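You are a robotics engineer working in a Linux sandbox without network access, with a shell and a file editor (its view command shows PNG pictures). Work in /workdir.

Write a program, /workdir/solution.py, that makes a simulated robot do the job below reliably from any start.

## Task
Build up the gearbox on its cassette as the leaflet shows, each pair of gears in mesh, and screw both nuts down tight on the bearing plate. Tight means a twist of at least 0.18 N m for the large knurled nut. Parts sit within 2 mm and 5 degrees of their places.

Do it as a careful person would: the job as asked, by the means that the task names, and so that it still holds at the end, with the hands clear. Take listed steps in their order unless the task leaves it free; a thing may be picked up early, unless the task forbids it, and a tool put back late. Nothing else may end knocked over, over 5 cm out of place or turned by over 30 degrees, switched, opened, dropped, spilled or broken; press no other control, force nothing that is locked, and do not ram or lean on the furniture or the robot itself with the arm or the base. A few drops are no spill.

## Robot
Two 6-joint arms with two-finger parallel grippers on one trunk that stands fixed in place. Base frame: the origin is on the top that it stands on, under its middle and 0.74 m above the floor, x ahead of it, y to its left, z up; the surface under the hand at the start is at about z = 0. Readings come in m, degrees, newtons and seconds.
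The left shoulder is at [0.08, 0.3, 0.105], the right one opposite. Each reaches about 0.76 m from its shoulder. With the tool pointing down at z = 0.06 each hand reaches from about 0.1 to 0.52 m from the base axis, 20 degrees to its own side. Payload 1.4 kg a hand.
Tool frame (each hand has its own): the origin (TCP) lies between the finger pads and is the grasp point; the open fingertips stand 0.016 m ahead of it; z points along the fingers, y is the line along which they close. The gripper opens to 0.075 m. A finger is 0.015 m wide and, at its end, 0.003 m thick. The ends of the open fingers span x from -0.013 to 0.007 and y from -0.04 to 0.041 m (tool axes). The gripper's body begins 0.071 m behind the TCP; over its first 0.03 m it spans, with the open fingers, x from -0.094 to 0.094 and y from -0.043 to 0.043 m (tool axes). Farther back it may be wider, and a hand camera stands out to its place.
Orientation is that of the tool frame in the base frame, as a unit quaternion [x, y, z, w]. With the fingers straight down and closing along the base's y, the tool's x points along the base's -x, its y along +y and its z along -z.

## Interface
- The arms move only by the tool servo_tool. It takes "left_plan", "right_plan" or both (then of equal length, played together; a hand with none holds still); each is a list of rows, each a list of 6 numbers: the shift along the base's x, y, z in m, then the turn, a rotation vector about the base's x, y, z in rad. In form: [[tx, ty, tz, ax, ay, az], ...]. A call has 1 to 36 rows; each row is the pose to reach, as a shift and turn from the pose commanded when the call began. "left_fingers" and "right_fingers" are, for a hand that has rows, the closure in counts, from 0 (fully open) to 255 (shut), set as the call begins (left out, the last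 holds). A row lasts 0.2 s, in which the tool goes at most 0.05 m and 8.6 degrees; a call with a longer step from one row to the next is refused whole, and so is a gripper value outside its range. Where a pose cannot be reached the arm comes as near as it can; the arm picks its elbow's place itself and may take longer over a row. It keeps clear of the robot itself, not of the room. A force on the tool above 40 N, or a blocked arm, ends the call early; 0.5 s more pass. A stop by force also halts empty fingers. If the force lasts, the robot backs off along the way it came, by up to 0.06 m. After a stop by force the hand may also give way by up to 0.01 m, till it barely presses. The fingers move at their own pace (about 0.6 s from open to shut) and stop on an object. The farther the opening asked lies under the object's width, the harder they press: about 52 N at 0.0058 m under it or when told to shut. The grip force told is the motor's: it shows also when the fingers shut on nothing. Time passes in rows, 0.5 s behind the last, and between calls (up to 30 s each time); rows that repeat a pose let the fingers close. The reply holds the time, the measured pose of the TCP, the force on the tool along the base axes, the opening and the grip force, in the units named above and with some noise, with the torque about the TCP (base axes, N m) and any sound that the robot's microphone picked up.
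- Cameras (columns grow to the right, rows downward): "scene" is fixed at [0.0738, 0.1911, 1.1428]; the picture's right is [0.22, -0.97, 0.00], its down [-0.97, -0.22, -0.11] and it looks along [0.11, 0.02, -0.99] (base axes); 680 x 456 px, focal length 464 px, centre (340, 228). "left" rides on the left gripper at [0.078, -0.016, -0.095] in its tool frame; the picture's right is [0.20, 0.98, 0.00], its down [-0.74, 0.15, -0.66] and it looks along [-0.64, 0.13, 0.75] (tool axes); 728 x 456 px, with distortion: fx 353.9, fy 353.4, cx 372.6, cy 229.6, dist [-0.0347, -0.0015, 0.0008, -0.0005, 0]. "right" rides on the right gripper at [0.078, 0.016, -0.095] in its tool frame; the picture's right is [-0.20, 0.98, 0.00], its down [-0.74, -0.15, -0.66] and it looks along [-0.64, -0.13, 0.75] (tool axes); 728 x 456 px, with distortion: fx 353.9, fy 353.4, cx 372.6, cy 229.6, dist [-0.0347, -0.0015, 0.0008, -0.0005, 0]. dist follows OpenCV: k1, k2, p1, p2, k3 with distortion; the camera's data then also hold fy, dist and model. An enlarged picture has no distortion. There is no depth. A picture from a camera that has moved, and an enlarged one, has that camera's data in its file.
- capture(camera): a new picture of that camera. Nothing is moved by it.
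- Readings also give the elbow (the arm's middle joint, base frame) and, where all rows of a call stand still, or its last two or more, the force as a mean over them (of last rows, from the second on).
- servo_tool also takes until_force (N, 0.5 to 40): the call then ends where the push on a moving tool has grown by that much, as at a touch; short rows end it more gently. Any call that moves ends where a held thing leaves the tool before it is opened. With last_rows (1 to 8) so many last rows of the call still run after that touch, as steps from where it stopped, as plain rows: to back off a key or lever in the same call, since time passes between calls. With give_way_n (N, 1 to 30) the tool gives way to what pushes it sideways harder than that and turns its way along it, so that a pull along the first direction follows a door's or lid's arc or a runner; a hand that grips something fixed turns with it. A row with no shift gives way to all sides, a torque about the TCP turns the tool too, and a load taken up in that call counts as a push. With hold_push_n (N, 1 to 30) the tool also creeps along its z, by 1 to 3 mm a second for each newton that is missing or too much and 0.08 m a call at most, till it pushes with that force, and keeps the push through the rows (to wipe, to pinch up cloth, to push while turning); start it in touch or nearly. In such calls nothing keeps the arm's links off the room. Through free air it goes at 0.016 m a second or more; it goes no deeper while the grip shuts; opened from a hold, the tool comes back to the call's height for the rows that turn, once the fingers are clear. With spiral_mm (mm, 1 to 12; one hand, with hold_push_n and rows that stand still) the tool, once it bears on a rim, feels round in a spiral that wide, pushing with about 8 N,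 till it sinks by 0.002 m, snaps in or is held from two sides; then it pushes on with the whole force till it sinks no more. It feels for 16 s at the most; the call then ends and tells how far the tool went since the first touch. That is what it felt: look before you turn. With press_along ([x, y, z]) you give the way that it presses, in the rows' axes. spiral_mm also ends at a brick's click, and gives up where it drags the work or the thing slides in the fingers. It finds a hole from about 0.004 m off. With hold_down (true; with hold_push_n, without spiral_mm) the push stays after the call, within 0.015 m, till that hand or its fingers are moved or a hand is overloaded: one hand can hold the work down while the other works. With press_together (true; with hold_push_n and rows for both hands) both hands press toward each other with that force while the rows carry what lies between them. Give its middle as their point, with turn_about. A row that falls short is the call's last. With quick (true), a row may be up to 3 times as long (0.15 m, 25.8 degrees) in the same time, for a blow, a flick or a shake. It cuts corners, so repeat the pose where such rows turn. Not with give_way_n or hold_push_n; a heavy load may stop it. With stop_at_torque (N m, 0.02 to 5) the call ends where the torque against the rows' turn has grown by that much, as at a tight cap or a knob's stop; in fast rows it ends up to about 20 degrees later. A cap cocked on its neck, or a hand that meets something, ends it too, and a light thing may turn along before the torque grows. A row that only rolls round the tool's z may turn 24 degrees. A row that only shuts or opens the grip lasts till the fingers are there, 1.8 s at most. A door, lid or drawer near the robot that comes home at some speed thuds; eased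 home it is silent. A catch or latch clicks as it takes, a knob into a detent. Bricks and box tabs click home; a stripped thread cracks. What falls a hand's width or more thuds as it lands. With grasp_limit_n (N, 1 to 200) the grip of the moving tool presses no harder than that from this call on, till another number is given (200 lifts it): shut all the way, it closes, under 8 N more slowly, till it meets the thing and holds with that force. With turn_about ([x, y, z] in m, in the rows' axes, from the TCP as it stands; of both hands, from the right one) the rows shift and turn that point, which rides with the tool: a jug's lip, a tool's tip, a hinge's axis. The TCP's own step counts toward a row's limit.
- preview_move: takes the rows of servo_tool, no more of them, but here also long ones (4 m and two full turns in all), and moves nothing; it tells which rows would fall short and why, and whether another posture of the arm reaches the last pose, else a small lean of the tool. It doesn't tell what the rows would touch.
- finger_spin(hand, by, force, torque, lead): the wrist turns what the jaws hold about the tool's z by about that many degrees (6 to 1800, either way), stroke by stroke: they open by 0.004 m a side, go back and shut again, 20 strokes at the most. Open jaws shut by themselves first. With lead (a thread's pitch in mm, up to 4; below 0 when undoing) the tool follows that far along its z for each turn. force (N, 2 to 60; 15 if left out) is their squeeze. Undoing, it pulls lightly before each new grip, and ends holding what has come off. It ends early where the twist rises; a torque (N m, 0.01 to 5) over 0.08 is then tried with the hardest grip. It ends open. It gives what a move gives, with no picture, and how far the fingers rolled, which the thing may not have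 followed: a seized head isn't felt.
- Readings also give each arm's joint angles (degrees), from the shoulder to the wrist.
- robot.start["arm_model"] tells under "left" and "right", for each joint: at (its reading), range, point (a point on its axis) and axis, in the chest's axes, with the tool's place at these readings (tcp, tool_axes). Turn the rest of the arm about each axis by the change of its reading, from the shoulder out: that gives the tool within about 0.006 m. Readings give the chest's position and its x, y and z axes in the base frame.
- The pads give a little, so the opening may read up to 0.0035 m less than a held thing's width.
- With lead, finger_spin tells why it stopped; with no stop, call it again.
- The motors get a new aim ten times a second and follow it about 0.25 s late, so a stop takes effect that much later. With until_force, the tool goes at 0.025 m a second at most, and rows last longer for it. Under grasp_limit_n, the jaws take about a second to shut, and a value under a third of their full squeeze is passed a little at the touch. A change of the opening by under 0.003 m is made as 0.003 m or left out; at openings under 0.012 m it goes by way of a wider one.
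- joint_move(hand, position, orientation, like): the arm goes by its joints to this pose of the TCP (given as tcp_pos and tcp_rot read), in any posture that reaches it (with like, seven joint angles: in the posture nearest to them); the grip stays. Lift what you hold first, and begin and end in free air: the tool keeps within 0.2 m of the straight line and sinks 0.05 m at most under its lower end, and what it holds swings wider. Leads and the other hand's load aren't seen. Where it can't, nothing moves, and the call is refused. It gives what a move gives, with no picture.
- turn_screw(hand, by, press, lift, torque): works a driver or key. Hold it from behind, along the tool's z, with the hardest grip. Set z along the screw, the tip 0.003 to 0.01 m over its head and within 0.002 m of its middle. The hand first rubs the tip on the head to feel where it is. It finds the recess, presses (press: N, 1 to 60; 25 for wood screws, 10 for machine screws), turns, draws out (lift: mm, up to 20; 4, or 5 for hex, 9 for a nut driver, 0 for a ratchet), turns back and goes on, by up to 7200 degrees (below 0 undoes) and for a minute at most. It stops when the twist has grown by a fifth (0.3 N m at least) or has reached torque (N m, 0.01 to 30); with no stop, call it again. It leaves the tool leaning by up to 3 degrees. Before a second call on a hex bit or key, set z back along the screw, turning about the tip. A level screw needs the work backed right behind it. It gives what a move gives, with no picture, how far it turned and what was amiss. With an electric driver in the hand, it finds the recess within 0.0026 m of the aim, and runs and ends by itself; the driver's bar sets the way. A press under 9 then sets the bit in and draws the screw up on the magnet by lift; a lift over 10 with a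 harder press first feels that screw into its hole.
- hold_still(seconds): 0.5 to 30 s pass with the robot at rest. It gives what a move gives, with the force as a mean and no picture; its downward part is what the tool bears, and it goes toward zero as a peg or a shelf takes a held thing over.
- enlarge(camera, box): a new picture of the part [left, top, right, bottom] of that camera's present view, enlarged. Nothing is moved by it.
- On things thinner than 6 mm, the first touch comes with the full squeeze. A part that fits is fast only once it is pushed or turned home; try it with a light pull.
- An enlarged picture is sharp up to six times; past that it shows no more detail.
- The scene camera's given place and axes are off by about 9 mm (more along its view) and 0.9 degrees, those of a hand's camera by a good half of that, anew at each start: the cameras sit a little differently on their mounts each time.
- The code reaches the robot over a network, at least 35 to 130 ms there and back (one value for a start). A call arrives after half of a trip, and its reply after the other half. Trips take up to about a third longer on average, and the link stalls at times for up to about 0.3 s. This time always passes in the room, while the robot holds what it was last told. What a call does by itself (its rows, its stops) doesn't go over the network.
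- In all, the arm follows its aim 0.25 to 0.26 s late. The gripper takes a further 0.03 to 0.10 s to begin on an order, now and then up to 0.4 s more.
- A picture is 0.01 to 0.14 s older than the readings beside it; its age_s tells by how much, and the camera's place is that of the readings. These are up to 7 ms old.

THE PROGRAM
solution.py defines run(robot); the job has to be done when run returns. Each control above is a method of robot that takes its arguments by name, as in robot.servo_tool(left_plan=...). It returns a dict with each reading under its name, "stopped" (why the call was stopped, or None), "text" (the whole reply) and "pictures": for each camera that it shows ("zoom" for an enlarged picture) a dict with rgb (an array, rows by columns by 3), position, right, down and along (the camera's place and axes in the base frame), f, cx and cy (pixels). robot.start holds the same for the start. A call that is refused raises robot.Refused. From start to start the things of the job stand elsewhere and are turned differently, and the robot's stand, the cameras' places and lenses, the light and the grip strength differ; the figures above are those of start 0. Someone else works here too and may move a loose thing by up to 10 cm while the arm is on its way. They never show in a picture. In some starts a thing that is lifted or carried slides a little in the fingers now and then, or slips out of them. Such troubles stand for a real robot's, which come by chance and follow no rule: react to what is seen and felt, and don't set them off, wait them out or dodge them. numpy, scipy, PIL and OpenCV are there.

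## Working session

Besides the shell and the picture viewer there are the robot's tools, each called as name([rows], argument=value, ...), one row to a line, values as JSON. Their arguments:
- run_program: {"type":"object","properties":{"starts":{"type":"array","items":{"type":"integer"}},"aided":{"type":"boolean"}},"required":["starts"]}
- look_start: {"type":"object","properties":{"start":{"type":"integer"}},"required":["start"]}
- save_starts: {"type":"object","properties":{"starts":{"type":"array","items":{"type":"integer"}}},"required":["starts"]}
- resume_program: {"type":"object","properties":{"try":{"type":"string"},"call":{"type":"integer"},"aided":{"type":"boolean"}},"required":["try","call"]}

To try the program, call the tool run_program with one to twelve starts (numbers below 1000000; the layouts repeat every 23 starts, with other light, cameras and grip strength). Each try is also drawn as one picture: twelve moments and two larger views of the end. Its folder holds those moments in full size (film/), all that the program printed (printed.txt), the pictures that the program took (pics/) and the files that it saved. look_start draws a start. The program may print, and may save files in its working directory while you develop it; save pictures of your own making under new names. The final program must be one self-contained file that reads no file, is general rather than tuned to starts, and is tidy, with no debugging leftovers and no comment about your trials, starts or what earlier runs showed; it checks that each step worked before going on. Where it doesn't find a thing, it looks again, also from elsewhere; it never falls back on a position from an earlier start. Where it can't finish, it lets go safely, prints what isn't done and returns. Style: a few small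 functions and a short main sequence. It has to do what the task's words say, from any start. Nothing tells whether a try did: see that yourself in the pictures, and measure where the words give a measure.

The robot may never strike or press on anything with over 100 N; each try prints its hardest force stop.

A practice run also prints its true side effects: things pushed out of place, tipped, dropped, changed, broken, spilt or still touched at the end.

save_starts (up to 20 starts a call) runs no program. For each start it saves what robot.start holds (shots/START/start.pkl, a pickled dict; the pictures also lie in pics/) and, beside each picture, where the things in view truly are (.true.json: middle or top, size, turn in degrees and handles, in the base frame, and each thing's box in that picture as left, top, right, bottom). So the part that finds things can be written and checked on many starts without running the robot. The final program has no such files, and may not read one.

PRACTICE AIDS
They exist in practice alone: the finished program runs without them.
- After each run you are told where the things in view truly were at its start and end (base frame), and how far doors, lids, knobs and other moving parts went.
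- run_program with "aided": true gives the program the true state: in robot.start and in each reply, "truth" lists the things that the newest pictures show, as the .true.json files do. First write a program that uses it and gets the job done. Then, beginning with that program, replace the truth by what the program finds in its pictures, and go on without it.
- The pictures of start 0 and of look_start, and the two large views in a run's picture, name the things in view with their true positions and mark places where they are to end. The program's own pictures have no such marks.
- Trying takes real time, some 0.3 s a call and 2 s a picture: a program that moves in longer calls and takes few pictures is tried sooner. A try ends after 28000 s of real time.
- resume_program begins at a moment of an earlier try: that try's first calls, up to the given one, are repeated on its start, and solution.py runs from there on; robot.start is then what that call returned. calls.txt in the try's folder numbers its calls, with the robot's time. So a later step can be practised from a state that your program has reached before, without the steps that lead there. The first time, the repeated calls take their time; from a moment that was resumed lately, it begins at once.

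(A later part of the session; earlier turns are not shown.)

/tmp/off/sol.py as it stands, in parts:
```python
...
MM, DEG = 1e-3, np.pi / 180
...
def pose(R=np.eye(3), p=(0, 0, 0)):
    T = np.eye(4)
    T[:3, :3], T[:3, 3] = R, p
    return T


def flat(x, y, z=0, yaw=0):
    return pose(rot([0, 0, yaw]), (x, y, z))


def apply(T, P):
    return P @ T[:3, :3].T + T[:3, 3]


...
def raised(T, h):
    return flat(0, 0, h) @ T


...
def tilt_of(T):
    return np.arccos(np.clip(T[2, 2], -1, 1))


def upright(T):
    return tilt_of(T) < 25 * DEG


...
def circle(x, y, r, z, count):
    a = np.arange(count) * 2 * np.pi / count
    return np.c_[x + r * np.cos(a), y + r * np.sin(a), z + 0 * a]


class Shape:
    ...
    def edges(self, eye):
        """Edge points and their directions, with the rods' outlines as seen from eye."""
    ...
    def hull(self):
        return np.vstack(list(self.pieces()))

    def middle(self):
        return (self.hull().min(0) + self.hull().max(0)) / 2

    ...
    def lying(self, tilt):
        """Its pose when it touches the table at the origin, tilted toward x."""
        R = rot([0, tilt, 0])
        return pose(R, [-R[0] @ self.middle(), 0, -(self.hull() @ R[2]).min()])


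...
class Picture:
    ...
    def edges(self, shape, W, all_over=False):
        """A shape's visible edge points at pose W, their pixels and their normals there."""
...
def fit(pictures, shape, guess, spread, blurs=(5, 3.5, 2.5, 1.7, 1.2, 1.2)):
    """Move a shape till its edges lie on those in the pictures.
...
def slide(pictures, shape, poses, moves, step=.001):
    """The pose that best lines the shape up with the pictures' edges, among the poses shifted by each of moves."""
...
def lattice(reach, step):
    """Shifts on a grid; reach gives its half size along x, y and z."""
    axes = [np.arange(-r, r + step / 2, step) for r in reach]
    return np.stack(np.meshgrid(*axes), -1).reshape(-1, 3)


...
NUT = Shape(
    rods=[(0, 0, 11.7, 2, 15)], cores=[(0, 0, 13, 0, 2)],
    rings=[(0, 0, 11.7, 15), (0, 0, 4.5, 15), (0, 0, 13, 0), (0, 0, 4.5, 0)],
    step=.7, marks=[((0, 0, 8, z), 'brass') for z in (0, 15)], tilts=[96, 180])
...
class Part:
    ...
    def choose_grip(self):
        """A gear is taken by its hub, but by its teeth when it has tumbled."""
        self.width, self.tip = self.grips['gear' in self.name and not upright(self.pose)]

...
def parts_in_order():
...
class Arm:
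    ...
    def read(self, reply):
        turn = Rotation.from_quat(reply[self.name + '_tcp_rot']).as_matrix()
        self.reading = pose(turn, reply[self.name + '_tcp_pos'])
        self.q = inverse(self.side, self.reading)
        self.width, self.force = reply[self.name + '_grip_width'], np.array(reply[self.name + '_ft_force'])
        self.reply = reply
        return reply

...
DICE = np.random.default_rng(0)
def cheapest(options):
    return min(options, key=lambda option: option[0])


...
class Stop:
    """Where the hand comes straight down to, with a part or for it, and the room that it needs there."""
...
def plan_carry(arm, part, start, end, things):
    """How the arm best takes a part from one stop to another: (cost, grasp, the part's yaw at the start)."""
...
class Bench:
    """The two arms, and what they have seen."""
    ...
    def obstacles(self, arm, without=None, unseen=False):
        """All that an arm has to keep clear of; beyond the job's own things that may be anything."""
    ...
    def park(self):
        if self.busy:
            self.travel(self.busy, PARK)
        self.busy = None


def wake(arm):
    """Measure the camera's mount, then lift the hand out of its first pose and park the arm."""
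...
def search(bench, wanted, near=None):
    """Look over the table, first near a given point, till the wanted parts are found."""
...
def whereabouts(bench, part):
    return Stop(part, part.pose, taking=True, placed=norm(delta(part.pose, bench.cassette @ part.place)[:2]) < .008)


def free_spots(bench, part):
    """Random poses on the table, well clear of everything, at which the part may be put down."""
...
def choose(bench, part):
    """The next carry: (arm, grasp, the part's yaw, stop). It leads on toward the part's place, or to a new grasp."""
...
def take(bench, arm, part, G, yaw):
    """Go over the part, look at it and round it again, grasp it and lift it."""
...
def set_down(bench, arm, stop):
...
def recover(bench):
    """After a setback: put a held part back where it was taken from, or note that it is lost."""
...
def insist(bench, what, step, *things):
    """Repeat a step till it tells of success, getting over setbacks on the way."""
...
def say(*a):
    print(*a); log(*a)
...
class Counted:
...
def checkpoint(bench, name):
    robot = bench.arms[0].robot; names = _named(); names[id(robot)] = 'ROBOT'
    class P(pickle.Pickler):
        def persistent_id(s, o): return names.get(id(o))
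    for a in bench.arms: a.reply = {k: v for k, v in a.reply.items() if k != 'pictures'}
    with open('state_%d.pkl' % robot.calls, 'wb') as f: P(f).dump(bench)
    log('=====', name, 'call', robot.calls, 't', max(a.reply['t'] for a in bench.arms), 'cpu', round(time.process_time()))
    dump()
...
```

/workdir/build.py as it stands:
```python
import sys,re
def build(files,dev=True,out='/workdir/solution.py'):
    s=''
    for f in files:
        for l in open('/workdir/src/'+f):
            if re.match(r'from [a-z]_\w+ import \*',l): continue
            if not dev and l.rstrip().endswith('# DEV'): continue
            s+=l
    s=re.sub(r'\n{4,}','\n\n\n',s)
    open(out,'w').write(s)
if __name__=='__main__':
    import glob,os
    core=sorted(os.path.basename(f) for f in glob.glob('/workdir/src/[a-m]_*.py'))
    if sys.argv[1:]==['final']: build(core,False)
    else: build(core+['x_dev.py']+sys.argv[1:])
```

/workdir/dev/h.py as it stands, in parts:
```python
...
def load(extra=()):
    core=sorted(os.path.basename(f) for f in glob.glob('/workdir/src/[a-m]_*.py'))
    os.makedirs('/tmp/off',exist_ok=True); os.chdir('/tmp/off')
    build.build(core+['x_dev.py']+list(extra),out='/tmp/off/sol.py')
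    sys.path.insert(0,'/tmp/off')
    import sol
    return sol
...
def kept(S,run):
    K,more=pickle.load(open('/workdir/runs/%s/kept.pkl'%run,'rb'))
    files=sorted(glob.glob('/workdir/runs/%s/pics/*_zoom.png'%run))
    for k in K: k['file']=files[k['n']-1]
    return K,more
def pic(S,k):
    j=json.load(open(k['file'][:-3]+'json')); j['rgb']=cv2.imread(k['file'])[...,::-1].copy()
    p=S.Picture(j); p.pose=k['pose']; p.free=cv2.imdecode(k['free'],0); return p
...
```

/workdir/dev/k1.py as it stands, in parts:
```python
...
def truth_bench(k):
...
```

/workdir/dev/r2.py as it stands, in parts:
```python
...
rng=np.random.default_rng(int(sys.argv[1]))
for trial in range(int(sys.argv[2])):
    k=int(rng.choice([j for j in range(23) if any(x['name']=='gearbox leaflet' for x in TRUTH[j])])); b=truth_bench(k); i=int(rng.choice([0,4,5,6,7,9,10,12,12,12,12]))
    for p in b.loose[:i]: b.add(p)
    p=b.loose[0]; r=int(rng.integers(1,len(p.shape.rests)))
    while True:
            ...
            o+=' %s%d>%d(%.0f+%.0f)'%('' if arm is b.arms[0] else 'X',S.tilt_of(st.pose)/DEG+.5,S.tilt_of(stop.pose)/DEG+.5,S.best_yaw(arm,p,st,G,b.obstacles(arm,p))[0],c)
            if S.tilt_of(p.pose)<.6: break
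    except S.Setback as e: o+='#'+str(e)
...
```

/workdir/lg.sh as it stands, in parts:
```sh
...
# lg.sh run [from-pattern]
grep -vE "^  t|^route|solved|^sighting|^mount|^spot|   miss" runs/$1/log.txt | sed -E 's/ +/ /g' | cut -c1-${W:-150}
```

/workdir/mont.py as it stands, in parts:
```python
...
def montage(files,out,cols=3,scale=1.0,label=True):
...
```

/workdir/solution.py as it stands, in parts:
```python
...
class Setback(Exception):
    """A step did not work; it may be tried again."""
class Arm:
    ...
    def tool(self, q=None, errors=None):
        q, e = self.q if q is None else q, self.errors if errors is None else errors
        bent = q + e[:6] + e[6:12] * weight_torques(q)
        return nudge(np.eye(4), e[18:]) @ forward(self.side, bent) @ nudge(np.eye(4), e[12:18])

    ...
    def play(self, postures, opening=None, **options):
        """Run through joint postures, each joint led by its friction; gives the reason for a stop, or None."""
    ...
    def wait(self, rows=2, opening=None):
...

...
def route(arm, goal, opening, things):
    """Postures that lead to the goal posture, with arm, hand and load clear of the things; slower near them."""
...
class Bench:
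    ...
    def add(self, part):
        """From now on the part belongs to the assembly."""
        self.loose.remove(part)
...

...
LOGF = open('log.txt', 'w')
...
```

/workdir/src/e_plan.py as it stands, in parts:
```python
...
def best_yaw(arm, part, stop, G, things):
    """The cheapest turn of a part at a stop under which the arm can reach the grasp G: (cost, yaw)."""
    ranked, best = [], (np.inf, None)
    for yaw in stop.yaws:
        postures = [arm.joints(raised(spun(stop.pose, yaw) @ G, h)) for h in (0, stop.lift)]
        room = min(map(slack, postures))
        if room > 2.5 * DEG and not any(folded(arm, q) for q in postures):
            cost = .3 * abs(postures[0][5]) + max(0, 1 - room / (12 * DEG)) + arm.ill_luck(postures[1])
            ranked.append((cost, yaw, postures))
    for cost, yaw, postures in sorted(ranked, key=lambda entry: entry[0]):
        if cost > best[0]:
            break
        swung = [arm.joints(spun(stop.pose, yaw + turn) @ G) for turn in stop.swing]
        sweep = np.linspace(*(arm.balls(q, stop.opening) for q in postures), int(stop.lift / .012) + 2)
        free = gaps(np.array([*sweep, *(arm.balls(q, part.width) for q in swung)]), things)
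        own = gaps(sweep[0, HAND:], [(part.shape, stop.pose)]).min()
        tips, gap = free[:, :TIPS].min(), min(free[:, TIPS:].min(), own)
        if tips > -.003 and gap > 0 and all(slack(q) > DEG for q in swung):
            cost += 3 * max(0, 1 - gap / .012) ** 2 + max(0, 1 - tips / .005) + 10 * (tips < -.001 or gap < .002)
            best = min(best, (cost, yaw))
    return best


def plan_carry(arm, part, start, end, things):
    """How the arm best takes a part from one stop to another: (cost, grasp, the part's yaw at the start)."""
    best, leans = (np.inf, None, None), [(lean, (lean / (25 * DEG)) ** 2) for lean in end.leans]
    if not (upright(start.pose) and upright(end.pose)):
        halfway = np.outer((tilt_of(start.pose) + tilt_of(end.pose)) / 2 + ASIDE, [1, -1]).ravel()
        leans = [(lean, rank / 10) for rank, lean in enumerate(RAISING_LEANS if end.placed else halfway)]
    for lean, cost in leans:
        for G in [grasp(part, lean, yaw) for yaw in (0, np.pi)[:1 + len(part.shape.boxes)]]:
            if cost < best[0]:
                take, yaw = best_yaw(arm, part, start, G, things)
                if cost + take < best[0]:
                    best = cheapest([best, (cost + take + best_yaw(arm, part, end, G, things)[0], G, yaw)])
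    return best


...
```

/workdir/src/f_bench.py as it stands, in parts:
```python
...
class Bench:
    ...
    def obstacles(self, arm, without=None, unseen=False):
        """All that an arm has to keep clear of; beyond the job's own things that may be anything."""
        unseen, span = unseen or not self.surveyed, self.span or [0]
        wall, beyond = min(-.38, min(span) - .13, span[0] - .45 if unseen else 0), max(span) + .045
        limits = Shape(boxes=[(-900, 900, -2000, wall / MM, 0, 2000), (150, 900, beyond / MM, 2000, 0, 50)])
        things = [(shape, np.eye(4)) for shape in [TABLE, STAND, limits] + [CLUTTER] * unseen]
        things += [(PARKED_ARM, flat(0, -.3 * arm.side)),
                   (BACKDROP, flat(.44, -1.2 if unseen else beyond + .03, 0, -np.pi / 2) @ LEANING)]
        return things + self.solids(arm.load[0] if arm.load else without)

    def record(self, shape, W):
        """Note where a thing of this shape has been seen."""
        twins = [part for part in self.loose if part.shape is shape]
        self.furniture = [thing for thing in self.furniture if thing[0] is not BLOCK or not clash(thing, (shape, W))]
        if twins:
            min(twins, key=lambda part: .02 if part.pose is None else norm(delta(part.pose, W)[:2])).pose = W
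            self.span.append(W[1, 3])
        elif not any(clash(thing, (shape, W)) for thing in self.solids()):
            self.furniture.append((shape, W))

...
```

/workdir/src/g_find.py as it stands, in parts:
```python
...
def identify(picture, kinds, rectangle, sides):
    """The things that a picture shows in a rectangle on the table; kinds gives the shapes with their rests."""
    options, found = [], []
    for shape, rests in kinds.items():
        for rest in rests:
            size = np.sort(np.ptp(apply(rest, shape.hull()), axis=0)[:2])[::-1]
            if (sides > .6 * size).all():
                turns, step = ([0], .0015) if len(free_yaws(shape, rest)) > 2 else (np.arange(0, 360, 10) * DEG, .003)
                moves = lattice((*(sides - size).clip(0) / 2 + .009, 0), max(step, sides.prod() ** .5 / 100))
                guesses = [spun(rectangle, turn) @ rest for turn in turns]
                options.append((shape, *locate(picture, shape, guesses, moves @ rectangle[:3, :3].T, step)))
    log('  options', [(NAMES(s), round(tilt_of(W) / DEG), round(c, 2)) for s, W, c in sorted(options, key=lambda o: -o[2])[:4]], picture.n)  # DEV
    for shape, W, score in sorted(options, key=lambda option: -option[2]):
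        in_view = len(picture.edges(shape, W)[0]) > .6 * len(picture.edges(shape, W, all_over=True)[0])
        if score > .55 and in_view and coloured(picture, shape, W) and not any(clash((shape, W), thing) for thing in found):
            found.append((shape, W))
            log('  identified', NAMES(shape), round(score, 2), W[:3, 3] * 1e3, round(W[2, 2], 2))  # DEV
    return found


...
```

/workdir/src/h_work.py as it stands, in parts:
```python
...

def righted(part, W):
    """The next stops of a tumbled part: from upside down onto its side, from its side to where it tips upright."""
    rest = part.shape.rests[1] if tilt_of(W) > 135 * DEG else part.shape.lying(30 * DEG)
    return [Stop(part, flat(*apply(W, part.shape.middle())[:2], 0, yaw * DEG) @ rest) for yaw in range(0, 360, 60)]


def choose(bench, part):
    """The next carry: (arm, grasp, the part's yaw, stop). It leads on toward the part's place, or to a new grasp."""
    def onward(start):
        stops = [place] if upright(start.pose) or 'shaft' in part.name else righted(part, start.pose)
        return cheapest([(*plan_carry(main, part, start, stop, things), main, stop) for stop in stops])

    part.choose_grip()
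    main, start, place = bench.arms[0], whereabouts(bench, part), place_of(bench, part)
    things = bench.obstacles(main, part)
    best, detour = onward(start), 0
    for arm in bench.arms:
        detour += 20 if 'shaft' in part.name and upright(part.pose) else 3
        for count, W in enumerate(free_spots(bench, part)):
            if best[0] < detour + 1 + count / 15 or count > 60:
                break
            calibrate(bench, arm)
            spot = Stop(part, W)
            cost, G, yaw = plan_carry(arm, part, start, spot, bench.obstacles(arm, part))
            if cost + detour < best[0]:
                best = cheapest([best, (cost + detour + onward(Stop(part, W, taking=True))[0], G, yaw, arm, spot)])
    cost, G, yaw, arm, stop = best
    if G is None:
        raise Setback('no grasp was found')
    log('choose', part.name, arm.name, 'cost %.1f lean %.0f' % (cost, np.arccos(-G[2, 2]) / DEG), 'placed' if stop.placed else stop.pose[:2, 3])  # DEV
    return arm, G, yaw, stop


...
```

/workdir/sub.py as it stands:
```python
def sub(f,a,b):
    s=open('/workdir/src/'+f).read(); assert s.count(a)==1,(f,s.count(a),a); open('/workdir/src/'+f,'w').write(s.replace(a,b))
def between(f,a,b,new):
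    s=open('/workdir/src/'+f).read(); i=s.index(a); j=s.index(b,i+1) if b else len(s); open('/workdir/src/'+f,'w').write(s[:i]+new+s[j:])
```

```bash
cd /workdir; cat > src/t_flip.py <<'E'
def tumble(bench, part, tilt):
    arm = bench.arms[0]; part.width, part.tip = part.grips['gear' in part.name]
    start, things = whereabouts(bench, part), bench.obstacles(arm, part); best = (np.inf, None, None, None)
    for n, W in zip(range(25), free_spots(bench, part)):
        stop = Stop(part, flat(W[0, 3], W[1, 3], 0, DICE.uniform(0, 6.3)) @ part.shape.lying(tilt * DEG))
        best = cheapest([best, (*plan_carry(arm, part, start, stop, things), stop)])
        if best[0] < 2.5: break
    cost, G, yaw, stop = best; say('TUMBLE', part.name, tilt, round(cost, 1), stop and stop.pose[:2, 3].round(3))
    if cost > 9: return False
    take(bench, arm, part, G, yaw); set_down(bench, arm, stop)
    part.pose = stop.pose if tilt < 120 else flat(*stop.pose[:2, 3]) @ part.shape.rests[2]
    part.forget = True
    return True
def run(robot):
    robot = Counted(robot); bench = Bench(robot); rng = np.random.default_rng(int(robot.start['pictures']['scene']['rgb'].sum()))
    for arm in bench.arms: wake(arm)
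    insist(bench, 'survey', survey)
    def near(p): return norm(p.pose[:2, 3] - [.06, .3 * bench.arms[0].side])
    gears = sorted([p for p in bench.loose if 'gear' in p.name and p.pose is not None], key=lambda p: abs(near(p) - .3))
    for part, tilts in ((bench.loose[-1], [96]), (bench.loose[-2], [96, 160]), (gears[0], [90, 165]), (gears[1], [90, 165]), (bench.loose[0], [90])):
        try:
            for tilt in tilts:
                if not tumble(bench, part, tilt): break
        except Setback as why:
            say('tumble failed', why); recover(bench)
    try:
        for part in [p for p in bench.loose if getattr(p, 'forget', 0)]:
            def right(bench, part):
                if part.pose is None: search(bench, [part], getattr(part, 'was', None)); say('FOUND', part.name, part.pose is not None and round(tilt_of(part.pose) / DEG))
                if part.pose is None: part.n = getattr(part, 'n', 0) + 1; return True
                if upright(part.pose): return True
                arm, G, yaw, stop = choose(bench, part); take(bench, arm, part, G, yaw); set_down(bench, arm, stop); part.was = stop.pose[:3, 3]
            part.was = part.pose[:3, 3] if part.pose is not None else None; part.pose = None
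            insist(bench, part.name, right, part)
    except Setback as why: say('STOP', why)
    bench.park(); checkpoint(bench, 'END')
E
python3 build.py t_flip.py; cd dev; python3 k2.py 0 | tail -3; cd ..; python3 build.py t_flip.py
```

```text
plate 48 480 4.3
nut 94 699 4.2
nut 94 922 4.6
```

run_program(starts=[55,56,57,59])

```text
start 55: the program ran to its end; ended at 1150 s after 669 calls; force stops 0; side effects: unit rack was pushed out of place; picture: runs/036_start55/film.png
truly, at the start (base frame, m): ball bearing middle [0.423, 0.238, 0.005], turned -162.0 degrees; ball bearing middle [0.159, 0.091, 0.005], turned 40.0 degrees; input shaft middle [0.496, 0.363, 0.054], turned 89.0 degrees; output shaft middle [0.485, 0.242, 0.059], turned -92.0 degrees; white banded output gear middle [0.344, -0.008, 0.01], turned 141.0 degrees; yellow banded output gear middle [0.162, -0.04, 0.01], turned -128.0 degrees; yellow banded input gear middle [0.141, 0.422, 0.01], turned -130.0 degrees; red banded output gear middle [0.344, -0.11, 0.01], turned -3.0 degrees; red banded input gear middle [0.303, 0.381, 0.01], turned -177.0 degrees; blue banded output gear middle [0.483, -0.175, 0.01], turned 145.0 degrees; blue banded input gear middle [0.382, 0.465, 0.01], turned -93.0 degrees; bearing plate middle [0.469, -0.006, 0.006], turned -90.0 degrees; large knurled nut middle [0.138, 0.166, 0.008], turned -65.0 degrees; large knurled nut middle [0.231, 0.188, 0.008], turned -123.0 degrees; shaft block middle [0.486, 0.269, 0.012], turned -92.0 degrees; gearbox leaflet middle [0.629, 0.148, 0.133], turned -88.0 degrees
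truly, at the end (base frame, m): ball bearing middle [0.423, 0.238, 0.005], turned -162.0 degrees; ball bearing middle [0.316, 0.377, 0.005], turned 84.0 degrees; input shaft middle [0.496, 0.363, 0.054], turned 89.0 degrees; output shaft middle [0.485, 0.242, 0.059], turned -92.0 degrees; white banded output gear middle [0.344, -0.008, 0.01], turned 141.0 degrees; yellow banded output gear middle [0.162, -0.043, 0.01], turned -127.0 degrees; yellow banded input gear middle [0.141, 0.422, 0.01], turned -130.0 degrees; red banded output gear middle [0.344, -0.11, 0.01], turned -3.0 degrees; red banded input gear middle [0.364, 0.255, 0.015], turned 74.0 degrees; blue banded output gear middle [0.483, -0.175, 0.01], turned 145.0 degrees; blue banded input gear middle [0.382, 0.465, 0.01], turned -93.0 degrees; bearing plate middle [0.469, -0.006, 0.006], turned -90.0 degrees; large knurled nut middle [0.138, 0.166, 0.008], turned -65.0 degrees; large knurled nut middle [0.231, 0.188, 0.008], turned -123.0 degrees
TUMBLE nut 96 inf None
TUMBLE nut 96 inf None
TUMBLE red input gear 90 2.4 [0.28 0.46]
TUMBLE red input gear 165 inf None
TUMBLE yellow output gear 90 1.7 [0.18 0.25]
tumble failed the left arm could not reach
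TUMBLE bearing 90 2.3 [ 0.21 -0.16]
FOUND bearing 90
FOUND bearing 90
bearing: the part is not where it was; trying again
bearing: the part is not where it was; trying again
FOUND bearing 90
bearing: the fingers have missed their grip; trying again
bearing: the part is not where it was; trying again
bearing: the part is not where it was; trying again
FOUND bearing 90
FOUND bearing 0
FOUND red input gear 180
FOUND red input gear 180
FOUND red input gear 180
FOUND red input gear 180
FOUND red input gear 180
FOUND red input gear 180
FOUND red input gear False

start 56: the program ran to its end; ended at 245 s after 97 calls; force stops 0; side effects: none; picture: runs/036_start56/film.png
truly, at the start (base frame, m): ball bearing middle [0.237, 0.318, 0.005], turned -14.0 degrees; ball bearing middle [0.428, 0.493, 0.005], turned 95.0 degrees; input shaft middle [0.416, 0.259, 0.054], turned 50.0 degrees; output shaft middle [0.437, 0.325, 0.059], turned -93.0 degrees; white banded output gear middle [0.17, 0.201, 0.01], turned 124.0 degrees; yellow banded output gear middle [0.316, -0.046, 0.01], turned -6.0 degrees; yellow banded input gear middle [0.394, 0.135, 0.01], turned 174.0 degrees; red banded output gear middle [0.381, -0.193, 0.01], turned -8.0 degrees; red banded input gear middle [0.207, 0.419, 0.01], turned -29.0 degrees; blue banded output gear middle [0.103, 0.088, 0.01], turned -50.0 degrees; blue banded input gear middle [0.312, 0.453, 0.01], turned 25.0 degrees; bearing plate middle [0.47, 0.0, 0.006], turned -76.0 degrees; large knurled nut middle [0.362, 0.334, 0.008], turned -41.0 degrees; large knurled nut middle [0.474, 0.128, 0.008], turned -15.0 degrees; black relay middle [0.234, 0.668, 0.022], turned -90.0 degrees; black relay middle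 [0.234, 0.608, 0.022], turned -90.0 degrees
truly, at the end (base frame, m): ball bearing middle [0.237, 0.318, 0.005], turned -14.0 degrees; ball bearing middle [0.428, 0.493, 0.005], turned 95.0 degrees; input shaft middle [0.416, 0.259, 0.054], turned 50.0 degrees; output shaft middle [0.437, 0.325, 0.059], turned -93.0 degrees; white banded output gear middle [0.17, 0.201, 0.01], turned 124.0 degrees; yellow banded output gear middle [0.316, -0.046, 0.01], turned -6.0 degrees; yellow banded input gear middle [0.394, 0.135, 0.01], turned 174.0 degrees; red banded output gear middle [0.381, -0.193, 0.01], turned -8.0 degrees; red banded input gear middle [0.207, 0.419, 0.01], turned -29.0 degrees; blue banded output gear middle [0.103, 0.088, 0.01], turned -50.0 degrees; blue banded input gear middle [0.312, 0.453, 0.01], turned 25.0 degrees; bearing plate middle [0.47, 0.0, 0.006], turned -76.0 degrees; large knurled nut middle [0.362, 0.334, 0.008], turned -41.0 degrees; large knurled nut middle [0.474, 0.128, 0.008], turned -15.0 degrees
TUMBLE nut 96 inf None
TUMBLE nut 96 inf None
TUMBLE blue input gear 90 12.9 [0.2  0.51]
TUMBLE yellow input gear 90 14.9 [0.14 0.47]
TUMBLE bearing 90 3.4 [0.13 0.45]
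tumble failed the part is not where it was

start 57: the program ran to its end; ended at 1007 s after 534 calls; force stops 0; side effects: none; picture: runs/036_start57/film.png
truly, at the start (base frame, m): ball bearing middle [0.17, 0.019, 0.005], turned -136.0 degrees; ball bearing middle [0.364, 0.436, 0.005], turned -158.0 degrees; input shaft middle [0.479, 0.423, 0.054], turned -99.0 degrees; output shaft middle [0.386, 0.296, 0.059], turned -102.0 degrees; white banded output gear middle [0.31, -0.002, 0.01], turned 86.0 degrees; yellow banded output gear middle [0.307, -0.191, 0.01], turned -165.0 degrees; red banded output gear middle [0.428, 0.142, 0.01], turned -84.0 degrees; red banded input gear middle [0.436, 0.552, 0.01], turned -53.0 degrees; blue banded output gear middle [0.181, 0.158, 0.01], turned 10.0 degrees; blue banded input gear middle [0.18, 0.339, 0.01], turned 117.0 degrees; bearing plate middle [0.415, -0.053, 0.006], turned -111.0 degrees; large knurled nut middle [0.118, 0.454, 0.008], turned -91.0 degrees; large knurled nut middle [0.411, 0.225, 0.008], turned -109.0 degrees; shaft block middle [0.391, 0.323, 0.012], turned -102.0 degrees; gearbox leaflet middle [0.601, 0.178, 0.133], turned -89.0 degrees; blue relay middle [0.294, 0.608, 0.022], turned -90.0 degrees
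truly, at the end (base frame, m): ball bearing middle [0.339, 0.315, 0.005], turned 53.0 degrees; ball bearing middle [0.364, 0.436, 0.005], turned -158.0 degrees; input shaft middle [0.479, 0.423, 0.054], turned -99.0 degrees; output shaft middle [0.386, 0.296, 0.059], turned -104.0 degrees; white banded output gear middle [0.188, 0.462, 0.01], turned 85.0 degrees; yellow banded output gear middle [0.307, -0.191, 0.01], turned -165.0 degrees; red banded output gear middle [0.353, 0.346, 0.014], turned -172.0 degrees; red banded input gear middle [0.436, 0.552, 0.01], turned -53.0 degrees; blue banded output gear middle [0.181, 0.158, 0.01], turned 10.0 degrees; blue banded input gear middle [0.18, 0.339, 0.01], turned 117.0 degrees; bearing plate middle [0.415, -0.053, 0.006], turned -111.0 degrees; large knurled nut middle [0.118, 0.454, 0.008], turned -91.0 degrees; large knurled nut middle [0.411, 0.225, 0.008], turned -109.0 degrees
TUMBLE nut 96 inf None
TUMBLE nut 96 inf None
TUMBLE white output gear 90 1.9 [0.17 0.48]
TUMBLE white output gear 165 14.4 [0.35 0.53]
TUMBLE red output gear 90 2.6 [0.26 0.51]
TUMBLE red output gear 165 26.9 [0.22 0.03]
TUMBLE bearing 90 1.8 [0.3  0.34]
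FOUND bearing 90
bearing: the part is not where it was; trying again
bearing: the part is not where it was; trying again
FOUND bearing 0
FOUND white output gear 90
FOUND white output gear 0
FOUND red output gear 180
FOUND red output gear 180
FOUND red output gear 180
FOUND red output gear 180
FOUND red output gear False

start 59: the program ran to its end; ended at 633 s after 352 calls; force stops 0; side effects: unit rack was pushed out of place; picture: runs/036_start59/film.png
truly, at the start (base frame, m): ball bearing middle [0.12, -0.091, 0.005], turned 42.0 degrees; ball bearing middle [0.369, -0.394, 0.005], turned 79.0 degrees; input shaft middle [0.222, -0.259, 0.054], turned 104.0 degrees; output shaft middle [0.415, -0.249, 0.059], turned -98.0 degrees; white banded output gear middle [0.119, -0.517, 0.01], turned 12.0 degrees; yellow banded output gear middle [0.158, -0.728, 0.01], turned 72.0 degrees; yellow banded input gear middle [0.205, -0.012, 0.01], turned -160.0 degrees; red banded output gear middle [0.151, -0.384, 0.01], turned -61.0 degrees; blue banded input gear middle [0.223, -0.168, 0.01], turned -16.0 degrees; bearing plate middle [0.307, -0.624, 0.006], turned 127.0 degrees; large knurled nut middle [0.394, -0.308, 0.008], turned -73.0 degrees; large knurled nut middle [0.387, -0.453, 0.008], turned -47.0 degrees; shaft block middle [0.418, -0.222, 0.012], turned -98.0 degrees; fuse panel leaflet middle [0.541, 0.288, 0.133], turned -90.0 degrees; gearbox leaflet middle [0.578, -0.375, 0.133], turned -88.0 degrees; ignition module middle [0.327, 0.098, 0.031], turned -90.0 degrees
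truly, at the end (base frame, m): 
TUMBLE nut 96 inf None
TUMBLE nut 96 inf None
TUMBLE yellow input gear 90 2.6 [ 0.37 -0.14]
TUMBLE yellow input gear 165 inf None
TUMBLE white output gear 90 1.8 [ 0.2  -0.64]
TUMBLE white output gear 165 1.7 [ 0.19 -0.63]
TUMBLE bearing 90 2.2 [ 0.36 -0.55]
FOUND bearing 90
FOUND bearing 90
bearing: the part is not where it was; trying again
bearing: the part is not where it was; trying again
FOUND bearing 90
bearing: the part is not where it was; trying again
bearing: the part is not where it was; trying again
bearing: the part is not where it was; trying again
bearing: the part is not where it was; trying again
FOUND bearing 90
bearing: the part is not where it was; trying again
FOUND bearing 90
bearing: the part is not where it was; trying again
FOUND bearing 90
bearing: the part is not where it was; trying again
STOP bearing: too many tries
```

```bash
cd /workdir; for s in 55 59; do echo == $s; grep -E "TUMBLE|FOUND|SETBACK|^choose|^found|=====|heard|stopped|in hand" runs/036_start$s/log.txt | sed -E 's/ +/ /g; s/err \[[^]]*\]//' | cut -c1-120 | head -50; done 2>&1 | head -90
```

```text
== 55
===== survey call 4 t 10.8 cpu 1
TUMBLE nut 96 inf None
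TUMBLE nut 96 inf None
TUMBLE red input gear 90 2.4 [0.28 0.46]
found 0.64 [ 3.36 3.25 3.13 -0.01 -0.06 0. ]
in hand 0.7 [-0.67 0.3 -0.65 -0.11 -0.39 0. ]
in hand 0.63 [-0.04 0. 0.04 -0.18 -0.07 0. ]
TUMBLE red input gear 165 inf None
TUMBLE yellow output gear 90 1.7 [0.18 0.25]
found 0.57 [ 3.49 -4.25 3.05 -0.11 -0.04 -0. ]
in hand 0.6 [-0.27 0.3 -0.78 -0.1 -0.15 0. ]
in hand 0.57 [-0.05 -0.07 -0.06 0. -0.78 -0. ]
in hand 0.65 [ 0.09 0.06 0.01 0.01 0.84 -0. ]
TUMBLE bearing 90 2.3 [ 0.21 -0.16]
found 0.64 [ 1.97 -2.3 -0.68 -0.01 -0.04 0. ]
in hand 0.67 [-0.25 0.1 0.5 -0.09 -1.01 0. ]
in hand 0.63 [-0.34 0.05 0.37 -0.22 -0.21 0. ]
===== bearing call 153 t 293.4 cpu 112
FOUND bearing 90
choose bearing left cost 4.8 lean 90 [0.33 0.38]
found 0.55 [-2.31 -0.59 -1.9 0.06 -0.05 0.18]
in hand 0.68 [ 0.58 0.19 -0.58 0. 0.36 0. ]
in hand 0.6 [ 0.24 -0.06 -0.39 0. -0.21 0. ]
FOUND bearing 90
choose bearing left cost 1.2 lean 60 [0.39 0.63]
found 0.1 [ 1.4 -11.58 -0. 0. 0. -5.91]
SETBACK the part is not where it was
choose bearing left cost 2.0 lean 60 [0.38 0.64]
found 0.09 [15.3 0.67 -0.11 0. -0.01 6.14]
SETBACK the part is not where it was
FOUND bearing 90
choose bearing left cost 2.5 lean 60 [0.27 0.46]
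found 0.65 [ 1.07 -0.36 -0.03 0.06 0.02 -5.98]
SETBACK the fingers have missed their grip
choose bearing left cost 15.7 lean 60 [0.27 0.46]
found 0.25 [ 10.85 -18.63 -0.37 -0.03 -0.01 9.33]
SETBACK the part is not where it was
choose bearing left cost 5.6 lean 90 [0.17 0.61]
found 0.1 [ 0.39 -9.41 -0.41 0. 0.01 4.39]
SETBACK the part is not where it was
FOUND bearing 90
choose bearing left cost 1.8 lean 75 [0.32 0.38]
found 0.6 [ 0.14 -1.26 -0.87 -0. 0.02 -0.45]
in hand 0.62 [-0.23 0.35 -0.8 -0.09 0. 0. ]
in hand 0.76 [ 0.11 0.01 0.01 -0.04 0.08 0. ]
FOUND bearing 0
===== red input gear call 331 t 586.8 cpu 182
FOUND red input gear 180
choose red input gear left cost 1.1 lean 135 [0.28 0.42]
found 0.68 [ 0.38 2.7 4.47 0.03 0.05 -0. ]
== 59
===== survey call 4 t 10.8 cpu 1
TUMBLE nut 96 inf None
TUMBLE nut 96 inf None
TUMBLE yellow input gear 90 2.6 [ 0.37 -0.14]
found 0.72 [ 0.97 3.32 -0.5 0.13 -0.05 -0. ]
in hand 0.53 [ 0.36 0.16 -1.15 0.16 1.89 -0. ]
in hand 0.5 [-0.43 -0.18 0.3 0.14 0.59 -0. ]
TUMBLE yellow input gear 165 inf None
TUMBLE white output gear 90 1.8 [ 0.2 -0.64]
found 0.63 [ 2.07 -3.37 2.98 -0.02 -0.07 0. ]
in hand 0.67 [ 0.06 -0.08 -0.84 -0.26 0.09 0. ]
in hand 0.52 [-0.25 -0.03 0.23 -0.07 -0.71 0. ]
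TUMBLE white output gear 165 1.7 [ 0.19 -0.63]
found 0.68 [-0.28 1.32 2.32 0.01 -0.05 0.63]
in hand 0.66 [ 0.69 0.03 -1.01 -0.22 0.06 0. ]
in hand 0.75 [ 0.96 0.41 -1.88 0.37 -0.75 -0. ]
TUMBLE bearing 90 2.2 [ 0.36 -0.55]
found 0.8 [-0.91 2.31 -0.48 -0.02 0.01 0. ]
in hand 0.76 [-0.49 0.35 1.17 0.16 -0.04 0. ]
in hand 0.82 [-0.29 -0.07 0.39 0.05 -0.28 0. ]
===== bearing call 172 t 339.4 cpu 108
FOUND bearing 90
choose bearing right cost 4.1 lean 90 [ 0.18 -0.1 ]
found 0.65 [ 1.39 1.32 -0.89 -0. 0.02 0.29]
in hand 0.63 [-0.21 0.11 0.2 -0. 0.46 -0. ]
in hand 0.8 [ 0.02 0.04 0.07 0. -0.08 0. ]
FOUND bearing 90
choose bearing right cost 6.2 lean 112 [ 0.25 -0.11]
found 0.06 [-17.5 -17.64 0.28 -0.02 -0.02 8.21]
SETBACK the part is not where it was
choose bearing right cost 1.6 lean 52 [0.23 0.1 ]
found 0.07 [-10.16 -7.78 -0.69 -0. 0. -6.24]
SETBACK the part is not where it was
FOUND bearing 90
choose bearing right cost 0.7 lean 60 [0.33 0.08]
found 0.38 [-5.93 6.58 0.23 -0. -0.01 12.25]
SETBACK the part is not where it was
choose bearing right cost 0.6 lean 60 [0.32 0.1 ]
```

```bash
cd /workdir; cat dev/k3.py; tail -150 runs/036_start55/log.txt | grep options | sed -E 's/ +/ /g' | cut -c1-130 | head -12;  tail -150 runs/036_start57/log.txt | grep options | sed -E 's/ +/ /g' | cut -c1-130 | head -12; grep "out of reach" runs/036*/log.txt | sed -E 's/ +/ /g; s/err \[[^]]*\]//' | cut -c1-260
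```

```text
from h import *
S=load(); import mont
run='032_start0'; b=state(S,run); K,_=kept(S,run)
tgt=np.array(eval(sys.argv[1])); ims=[]
for k in K[26:125]:
    p=pic(S,k); u=p.pixels(tgt[None])[0]
    if p.sees(tgt[None])[0] and (k['at'] is None or np.linalg.norm(k['at'][:2]-tgt[:2])<.12):
        print(k['n'],k['arm'],u,k['at'],k['size']); im=p.rgb[...,::-1].copy(); cv2.circle(im,tuple(int(v) for v in u),30,(0,255,0)); cv2.putText(im,str(k['n']),(5,25),0,.8,(0,255,0),2); ims.append(im)
mont.montage(ims[:9],'/workdir/view/a.png',3,.6)
 options [('redIN', 90, np.float64(0.19)), ('NUT', 0, np.float64(0.14)), ('OUTPUT_SHAFT', 0, np.float64(0.13)), ('INPUT_SHAFT', 0,
 options [('PLATE', 0, np.float64(0.26)), ('yellowIN', 0, np.float64(0.2)), ('redIN', 90, np.float64(0.19)), ('NUT', 0, np.float64
 options [('redIN', 90, np.float64(0.47)), ('BLOCK', 0, np.float64(0.27)), ('INPUT_SHAFT', 0, np.float64(0.26)), ('NUT', 0, np.flo
 options [('BEARING', 0, np.float64(0.28)), ('redIN', 90, np.float64(0.23)), ('NUT', 0, np.float64(0.21)), ('INPUT_SHAFT', 0, np.f
 options [('BLOCK', 0, np.float64(0.41)), ('redIN', 90, np.float64(0.31)), ('redIN', 180, np.float64(0.28)), ('OUTPUT_SHAFT', 0, n
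 options [('NUT', 0, np.float64(0.03)), ('OUTPUT_SHAFT', 0, np.float64(0.02))] 281
 options [('BLOCK', 0, np.float64(0.84)), ('NUT', 0, np.float64(0.43)), ('INPUT_SHAFT', 0, np.float64(0.37)), ('redIN', 90, np.flo
 options [('BLOCK', 0, np.float64(0.79)), ('OUTPUT_SHAFT', 0, np.float64(0.66)), ('redIN', 90, np.float64(0.26)), ('NUT', 0, np.fl
 options [('BLOCK', 0, np.float64(0.23)), ('PLATE', 0, np.float64(0.22)), ('NUT', 0, np.float64(0.21)), ('BEARING', 0, np.float64(
 options [('redIN', 90, np.float64(0.67)), ('BLOCK', 0, np.float64(0.48)), ('NUT', 0, np.float64(0.36)), ('INPUT_SHAFT', 0, np.flo
 options [('redIN', 90, np.float64(0.48)), ('NUT', 0, np.float64(0.25)), ('INPUT_SHAFT', 0, np.float64(0.23)), ('OUTPUT_SHAFT', 0,
 options [('redIN', 90, np.float64(0.22)), ('INPUT_SHAFT', 0, np.float64(0.17)), ('yellowIN', 0, np.float64(0.14)), ('OUTPUT_SHAFT
 options [('redOUT', 90, np.float64(0.13)), ('NUT', 0, np.float64(0.12)), ('INPUT_SHAFT', 0, np.float64(0.11)), ('BEARING', 0, np.
 options [('NUT', 0, np.float64(0.03)), ('OUTPUT_SHAFT', 0, np.float64(0.02))] 216
 options [('redOUT', 90, np.float64(0.16)), ('BEARING', 0, np.float64(0.12)), ('OUTPUT_SHAFT', 0, np.float64(0.11)), ('NUT', 0, np
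 options [('BLOCK', 0, np.float64(0.63)), ('NUT', 0, np.float64(0.45)), ('blueOUT', 0, np.float64(0.41)), ('BEARING', 0, np.float6
 options [('redOUT', 180, np.float64(0.27)), ('redIN', 0, np.float64(0.25)), ('blueIN', 0, np.float64(0.25)), ('redOUT', 90, np.fl
 options [('NUT', 0, np.float64(0.06)), ('BEARING', 0, np.float64(0.05)), ('yellowIN', 0, np.float64(0.05)), ('OUTPUT_SHAFT', 0, n
 options [('redOUT', 90, np.float64(0.28)), ('NUT', 0, np.float64(0.23)), ('BEARING', 0, np.float64(0.22)), ('yellowIN', 0, np.flo
 options [('OUTPUT_SHAFT', 0, np.float64(0.52)), ('redOUT', 180, np.float64(0.5)), ('redOUT', 90, np.float64(0.47)), ('INPUT_SHAFT
 options [('BLOCK', 0, np.float64(0.47)), ('OUTPUT_SHAFT', 0, np.float64(0.29)), ('NUT', 0, np.float64(0.28)), ('PLATE', 0, np.flo
 options [('redOUT', 90, np.float64(0.28)), ('BLOCK', 0, np.float64(0.26)), ('redOUT', 180, np.float64(0.25)), ('redIN', 0, np.flo
 options [('NUT', 0, np.float64(0.06)), ('OUTPUT_SHAFT', 0, np.float64(0.05)), ('INPUT_SHAFT', 0, np.float64(0.01))] 255
 options [('OUTPUT_SHAFT', 0, np.float64(0.71)), ('redOUT', 90, np.float64(0.68)), ('BLOCK', 0, np.float64(0.63)), ('INPUT_SHAFT',
runs/036_start55/log.txt: t229.2 l [179.42 232.53 69.97]  F [-0.2 0.7 -0.7] w60.8 g 52.4 left hand out of reach, approached as far as the arm can: row 1 (row 1: the arm would meet the robot's body; short by 0.004 m and 0.0 degrees)
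```

```bash
cd /workdir/dev; cat > r3.py <<'E'
from h import *
S=load(); import mont
from numpy.linalg import norm
ims=[]
for run,name,tgt in (('036_start55','red input gear',[0.364,0.255,0.015]),('036_start57','red output gear',[0.353,0.346,0.014])):
    K,_=kept(S,run); part=[p for p in S.parts_in_order() if p.name==name][0]; n=0
    for k in K[::-1][:130]:
        if k['at'] is not None and norm(k['at'][:2]-tgt[:2])<.04 and k['size']<.17:
            p=pic(S,k); sh=part.shape; res=[]
            for tilt in (120,135,150):
                W=S.slide([p],sh,[S.flat(*tgt[:2],0,a*S.DEG)@sh.lying(tilt*S.DEG) for a in range(0,360,10)],S.lattice((.02,.02,0),.002),.002)
                W,_,sc=S.fit([p],sh,W,[.005,.005,.003,.1,.1,.1],(7,5,3.5,2.5,1.7,1.2,1.2)); res.append((sc,W))
            sc,W=max(res,key=lambda r:r[0]); print(name,k['n'],round(sc,2),round(S.tilt_of(W)/S.DEG),(S.apply(W,sh.hull())[:,2].min()*1e3).round(1))
            im=p.rgb[...,::-1].copy()
            for u in p.edges(sh,W)[1][::2]: cv2.circle(im,tuple(int(v) for v in u),1,(0,255,0),-1)
            ims.append(im); n+=1
            if n==3: break
mont.montage(ims,'/workdir/view/a.png',3,.6)
E
python3 r3.py
```

```text
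red input gear 364 0.55 136 0.5
red input gear 352 0.41 126 1.7
red input gear 339 0.2 120 0.1
red output gear 306 0.75 154 0.4
red output gear 289 0.74 157 -1.2
red output gear 286 0.68 157 -1.8
```

View /workdir/view/a.png

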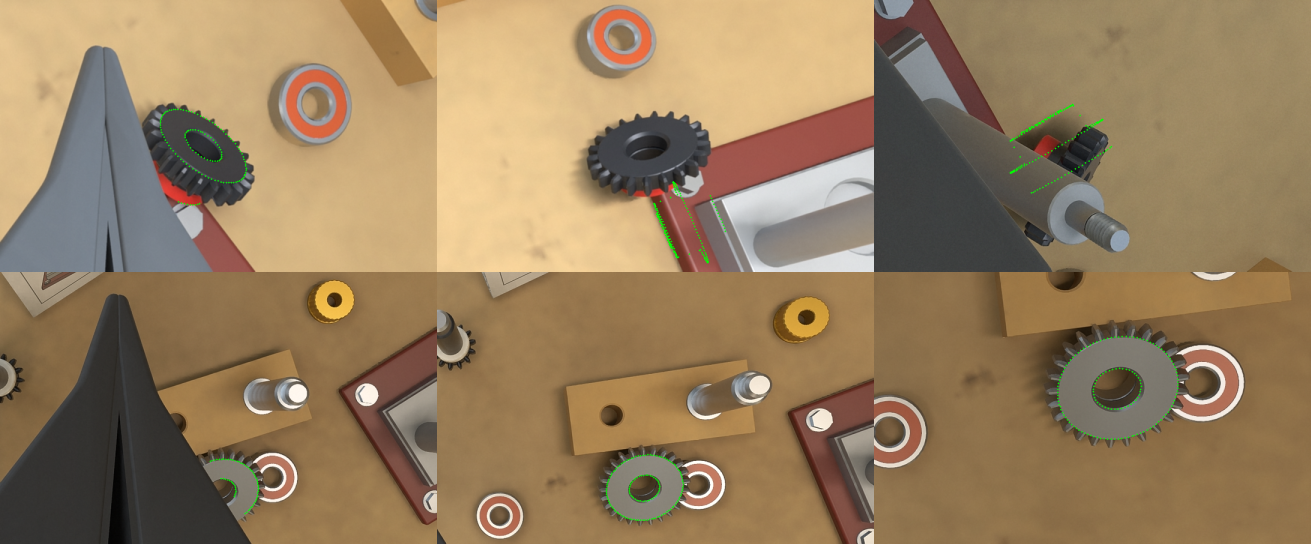

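```bash
cd /workdir; python3 - <<'E'
from sub import *
between('h_work.py',"def righted","def choose",'''def righted(part, W):
    """Stops for a tumbled part from which it tips upright; a nut that is upside down is first laid on its side."""
    rest = part.shape.lying(30 * DEG)
    if tilt_of(W) > 135 * DEG:
        rest = part.shape.rests[1] if part.shape is NUT else raised(part.shape.lying(62 * DEG), .035)
    return [Stop(part, flat(*apply(W, part.shape.middle())[:2], 0, yaw * DEG) @ rest) for yaw in range(0, 360, 60)]


''')
sub('g_find.py',"round(c, 2)) for s","round(float(c), 2)) for s")
# span is fixed by the survey; parts that have strayed widen the room only while they lie there
sub('f_bench.py',"""            self.span.append(W[1, 3])
""","""            self.span += [] if self.surveyed else [W[1, 3]]
""")
sub('f_bench.py',"""        unseen, span = unseen or not self.surveyed, self.span or [0]
""","""        unseen = unseen or not self.surveyed
        span = (self.span or [0]) + [part.pose[1, 3] for part in self.loose if part.pose is not None]
""")
s=open('dev/r2.py').read().replace("if S.tilt_of(p.pose)<.6: break","if S.tilt_of(p.pose)<1.2: break").replace("[0,4,5,6,7,9,10,12,12,12,12]","[4,5,6,7,8,9,10]").replace("r=int(rng.integers(1,len(p.shape.rests)))","r=2");open('dev/r2.py','w').write(s)
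E
cd dev; (timeout 300 python3 r2.py 1 6 > /tmp/r2a.txt 2>&1 &) ; sleep 2; timeout 300 python3 r2.py 2 6; sleep 10; cat /tmp/r2a.txt
```

```text
17 yellow output gear [0.34 0.23]  180>62(2+1) 5
19 white output gear [0.36 0.37]  180>180(0+0) 180>62(2+1) 280
```

```bash
cd /workdir/dev; pkill -f r2.py; cat > r4.py <<'E'
from k1 import *
b=truth_bench(0); arm=b.arms[0]; things=[(S.TABLE,np.eye(4)),(S.STAND,np.eye(4))]
for idx in (6,7):
  p=b.loose[idx]; p.pose=p.shape.rests[2]; p.choose_grip(); print(p.name)
  for tilt,h in ((62,.035),(62,.05),(66,.025),(66,.035)):
    out=[]; t0=time.time()
    for r in (.2,.28,.36,.44):
        W=S.flat(.06+r,.3)@p.shape.rests[2]; st=S.Stop(p,W,True)
        res=[S.plan_carry(arm,p,st,S.Stop(p,S.flat(.06+r,.3,h,y*DEG)@p.shape.lying(tilt*DEG)),things) for y in range(0,360,30)]
        out.append(' '.join('%2.0f'%c if c<99 else ' -' for c,_,_ in res))
    print(tilt,h,' | '.join(out),round(time.time()-t0),flush=True)
E
timeout 550 python3 r4.py
```

```text
yellow input gear
62 0.035  -  -  -  -  -  -  -  -  -  -  -  - |  -  -  -  -  -  -  -  -  -  -  -  - |  -  -  -  -  -  -  -  -  -  -  -  - |  -  -  -  -  -  -  -  -  -  -  -  - 23
62 0.05  -  -  5  -  -  -  -  -  -  -  5  - |  - 28  3  -  -  -  -  -  -  -  3 28 | 27 27  3  -  -  -  -  -  -  -  3 27 | 27 27  3  -  -  -  -  -  -  -  3 27 25
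66 0.025  -  -  -  -  -  -  -  -  -  -  -  - |  -  -  -  -  -  -  -  -  -  -  -  - |  -  -  -  -  -  -  -  -  -  -  -  - |  -  -  -  -  -  -  -  -  -  -  -  - 25
66 0.035  -  -  -  -  -  -  -  -  -  -  -  - |  -  - 14  -  -  -  -  -  -  - 14  - |  -  - 14  -  -  -  -  -  -  - 14  - |  -  - 15  -  -  -  -  -  -  - 15  - 25
red output gear
62 0.035  -  -  -  -  -  -  -  -  -  -  -  - |  -  -  5  -  -  -  -  -  -  -  5  - |  -  -  5  -  -  -  -  -  -  -  5  - |  -  -  5  -  -  -  -  -  -  -  5  - 23
62 0.05  - 16  4  -  -  -  -  -  -  -  4  - |  - 15  3  -  -  -  -  -  -  -  3 15 | 15 15  2  -  -  -  -  -  -  -  2 15 | 15 15  2  -  -  -  -  -  -  -  2 15 25
66 0.025  -  -  -  -  -  -  -  -  -  -  -  - |  -  -  -  -  -  -  -  -  -  -  -  - |  -  -  -  -  -  -  -  -  -  -  -  - |  -  -  -  -  -  -  -  -  -  -  -  - 24
66 0.035  -  -  3  -  -  -  -  -  -  -  3  - |  -  -  2  -  -  -  -  -  -  -  2  - |  -  -  2  -  -  -  -  -  -  -  2  - |  -  -  2  -  -  -  -  -  -  -  2  - 24
```

```bash
cd /workdir; python3 - <<'E'
from sub import *
between('h_work.py',"def righted","def choose",'''def righted(arm, part, W):
    """Stops for a tumbled part from which it tips upright; a nut that is upside down is first laid on its side."""
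    rest, (x, y, _) = part.shape.lying(30 * DEG), apply(W, part.shape.middle())
    if tilt_of(W) > 135 * DEG:
        rest = part.shape.rests[1] if part.shape is NUT else raised(part.shape.lying(62 * DEG), .07 - part.width / 2)
    outward = np.arctan2(y - .3 * arm.side, x - .06)
    return [Stop(part, flat(x, y, 0, outward + yaw * DEG) @ rest) for yaw in range(0, 360, 60)]


''')
sub('h_work.py',"righted(part, start.pose)","righted(main, part, start.pose)")
between('e_plan.py',"            if cost < best[0]:\n                take","    return best\n\n\ndef plan_stroke",'''            put = cost + best_yaw(arm, part, end, G, things)[0] if cost < best[0] else np.inf
            if put < best[0]:
                take, yaw = best_yaw(arm, part, start, G, things)
                best = cheapest([best, (put + take, G, yaw)])
''')
E
cd dev; (timeout 300 python3 r2.py 1 7 > /tmp/r2a.txt 2>&1 &) ; sleep 2; timeout 300 python3 r2.py 2 7; sleep 10; cat /tmp/r2a.txt
```

```text
17 yellow output gear [0.34 0.23]  180>62(2+2) 10
19 white output gear [0.36 0.37]  180>180(0+0) 180>62(2+1) 32
9 yellow input gear [0.42 0.14]  180>62(2+1) 1
14 yellow input gear [0.13 0.26] #no grasp was found 115
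5 blue input gear [0.33 0.35]  180>180(0+0) 180>62(2+0) 37
6 yellow output gear [ 0.18 -0.07]  180>180(0+0) 180>62(2+1) 45
3 white output gear [ 0.32 -0.04]  180>62(2+1) 2
9 red output gear [0.4  0.02]  180>62(2+1) 2
22 white output gear [ 0.27 -0.03]  180>180(0+0) 180>62(2+1) 36
0 blue output gear [0.22 0.03]  180>180(0+0) 180>62(2+0) 38
9 red output gear [0.16 0.21]  180>180(0+0) 180>62(2+1) 56
6 red input gear [ 0.45 -0.16]  X180>180(0+0) 180>62(2+1) 75
```

```bash
cd /workdir; cat > src/t_drop.py <<'E'
_travel, _search, DROPPED, MISSES = Bench.travel, search, set(), [0]
RNG = np.random.default_rng()
def travel(bench, arm, goal, opening=None):
    if arm.load and id(arm.load[0]) not in DROPPED:
        part = arm.load[0]; DROPPED.add(id(part)); arm.trim = np.zeros(6)
        way = route(arm, goal, arm.width, bench.obstacles(arm)); k = int(RNG.uniform(0, 1) * len(way))
        if way[:k]: arm.play(way[:k])
        at = arm.tool()[:3, 3].round(3)
        arm.play((way[k:] + [goal])[:2], arm.width + .012); arm.wait(4, 0)
        say('DROP', part.name, at, 'w', arm.width)
        raise Setback('dropped')
    _travel(bench, arm, goal, opening)
Bench.travel = travel
def search(bench, wanted, near=None):
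    if MISSES[0] >= 2: raise Setback('gave up')
    t = bench.arms[0].reply['t']; _search(bench, wanted, near)
    if bench.surveyed:
        W = wanted[0].pose; MISSES[0] = (MISSES[0] + 1) * (W is None)
        say('  FOUND', W is not None and (round(tilt_of(W) / DEG), W[:3, 3].round(3).tolist()), round(max(a.reply['t'] for a in bench.arms) - t))
_print = print
def print(*a):
    if not ('dropped' in str(a) or 'gave up' in str(a)): _print(*a, **{})
def log(*a):
    _print(*a, file=LOGF); LOGF.flush()
E
python3 build.py t_drop.py; python3 -c "import ast;ast.parse(open('solution.py').read())"; (cd dev; python3 k2.py 0 | tail -2); python3 build.py t_drop.py
```

```text
nut 94 699 4.8
nut 94 922 5.0
```

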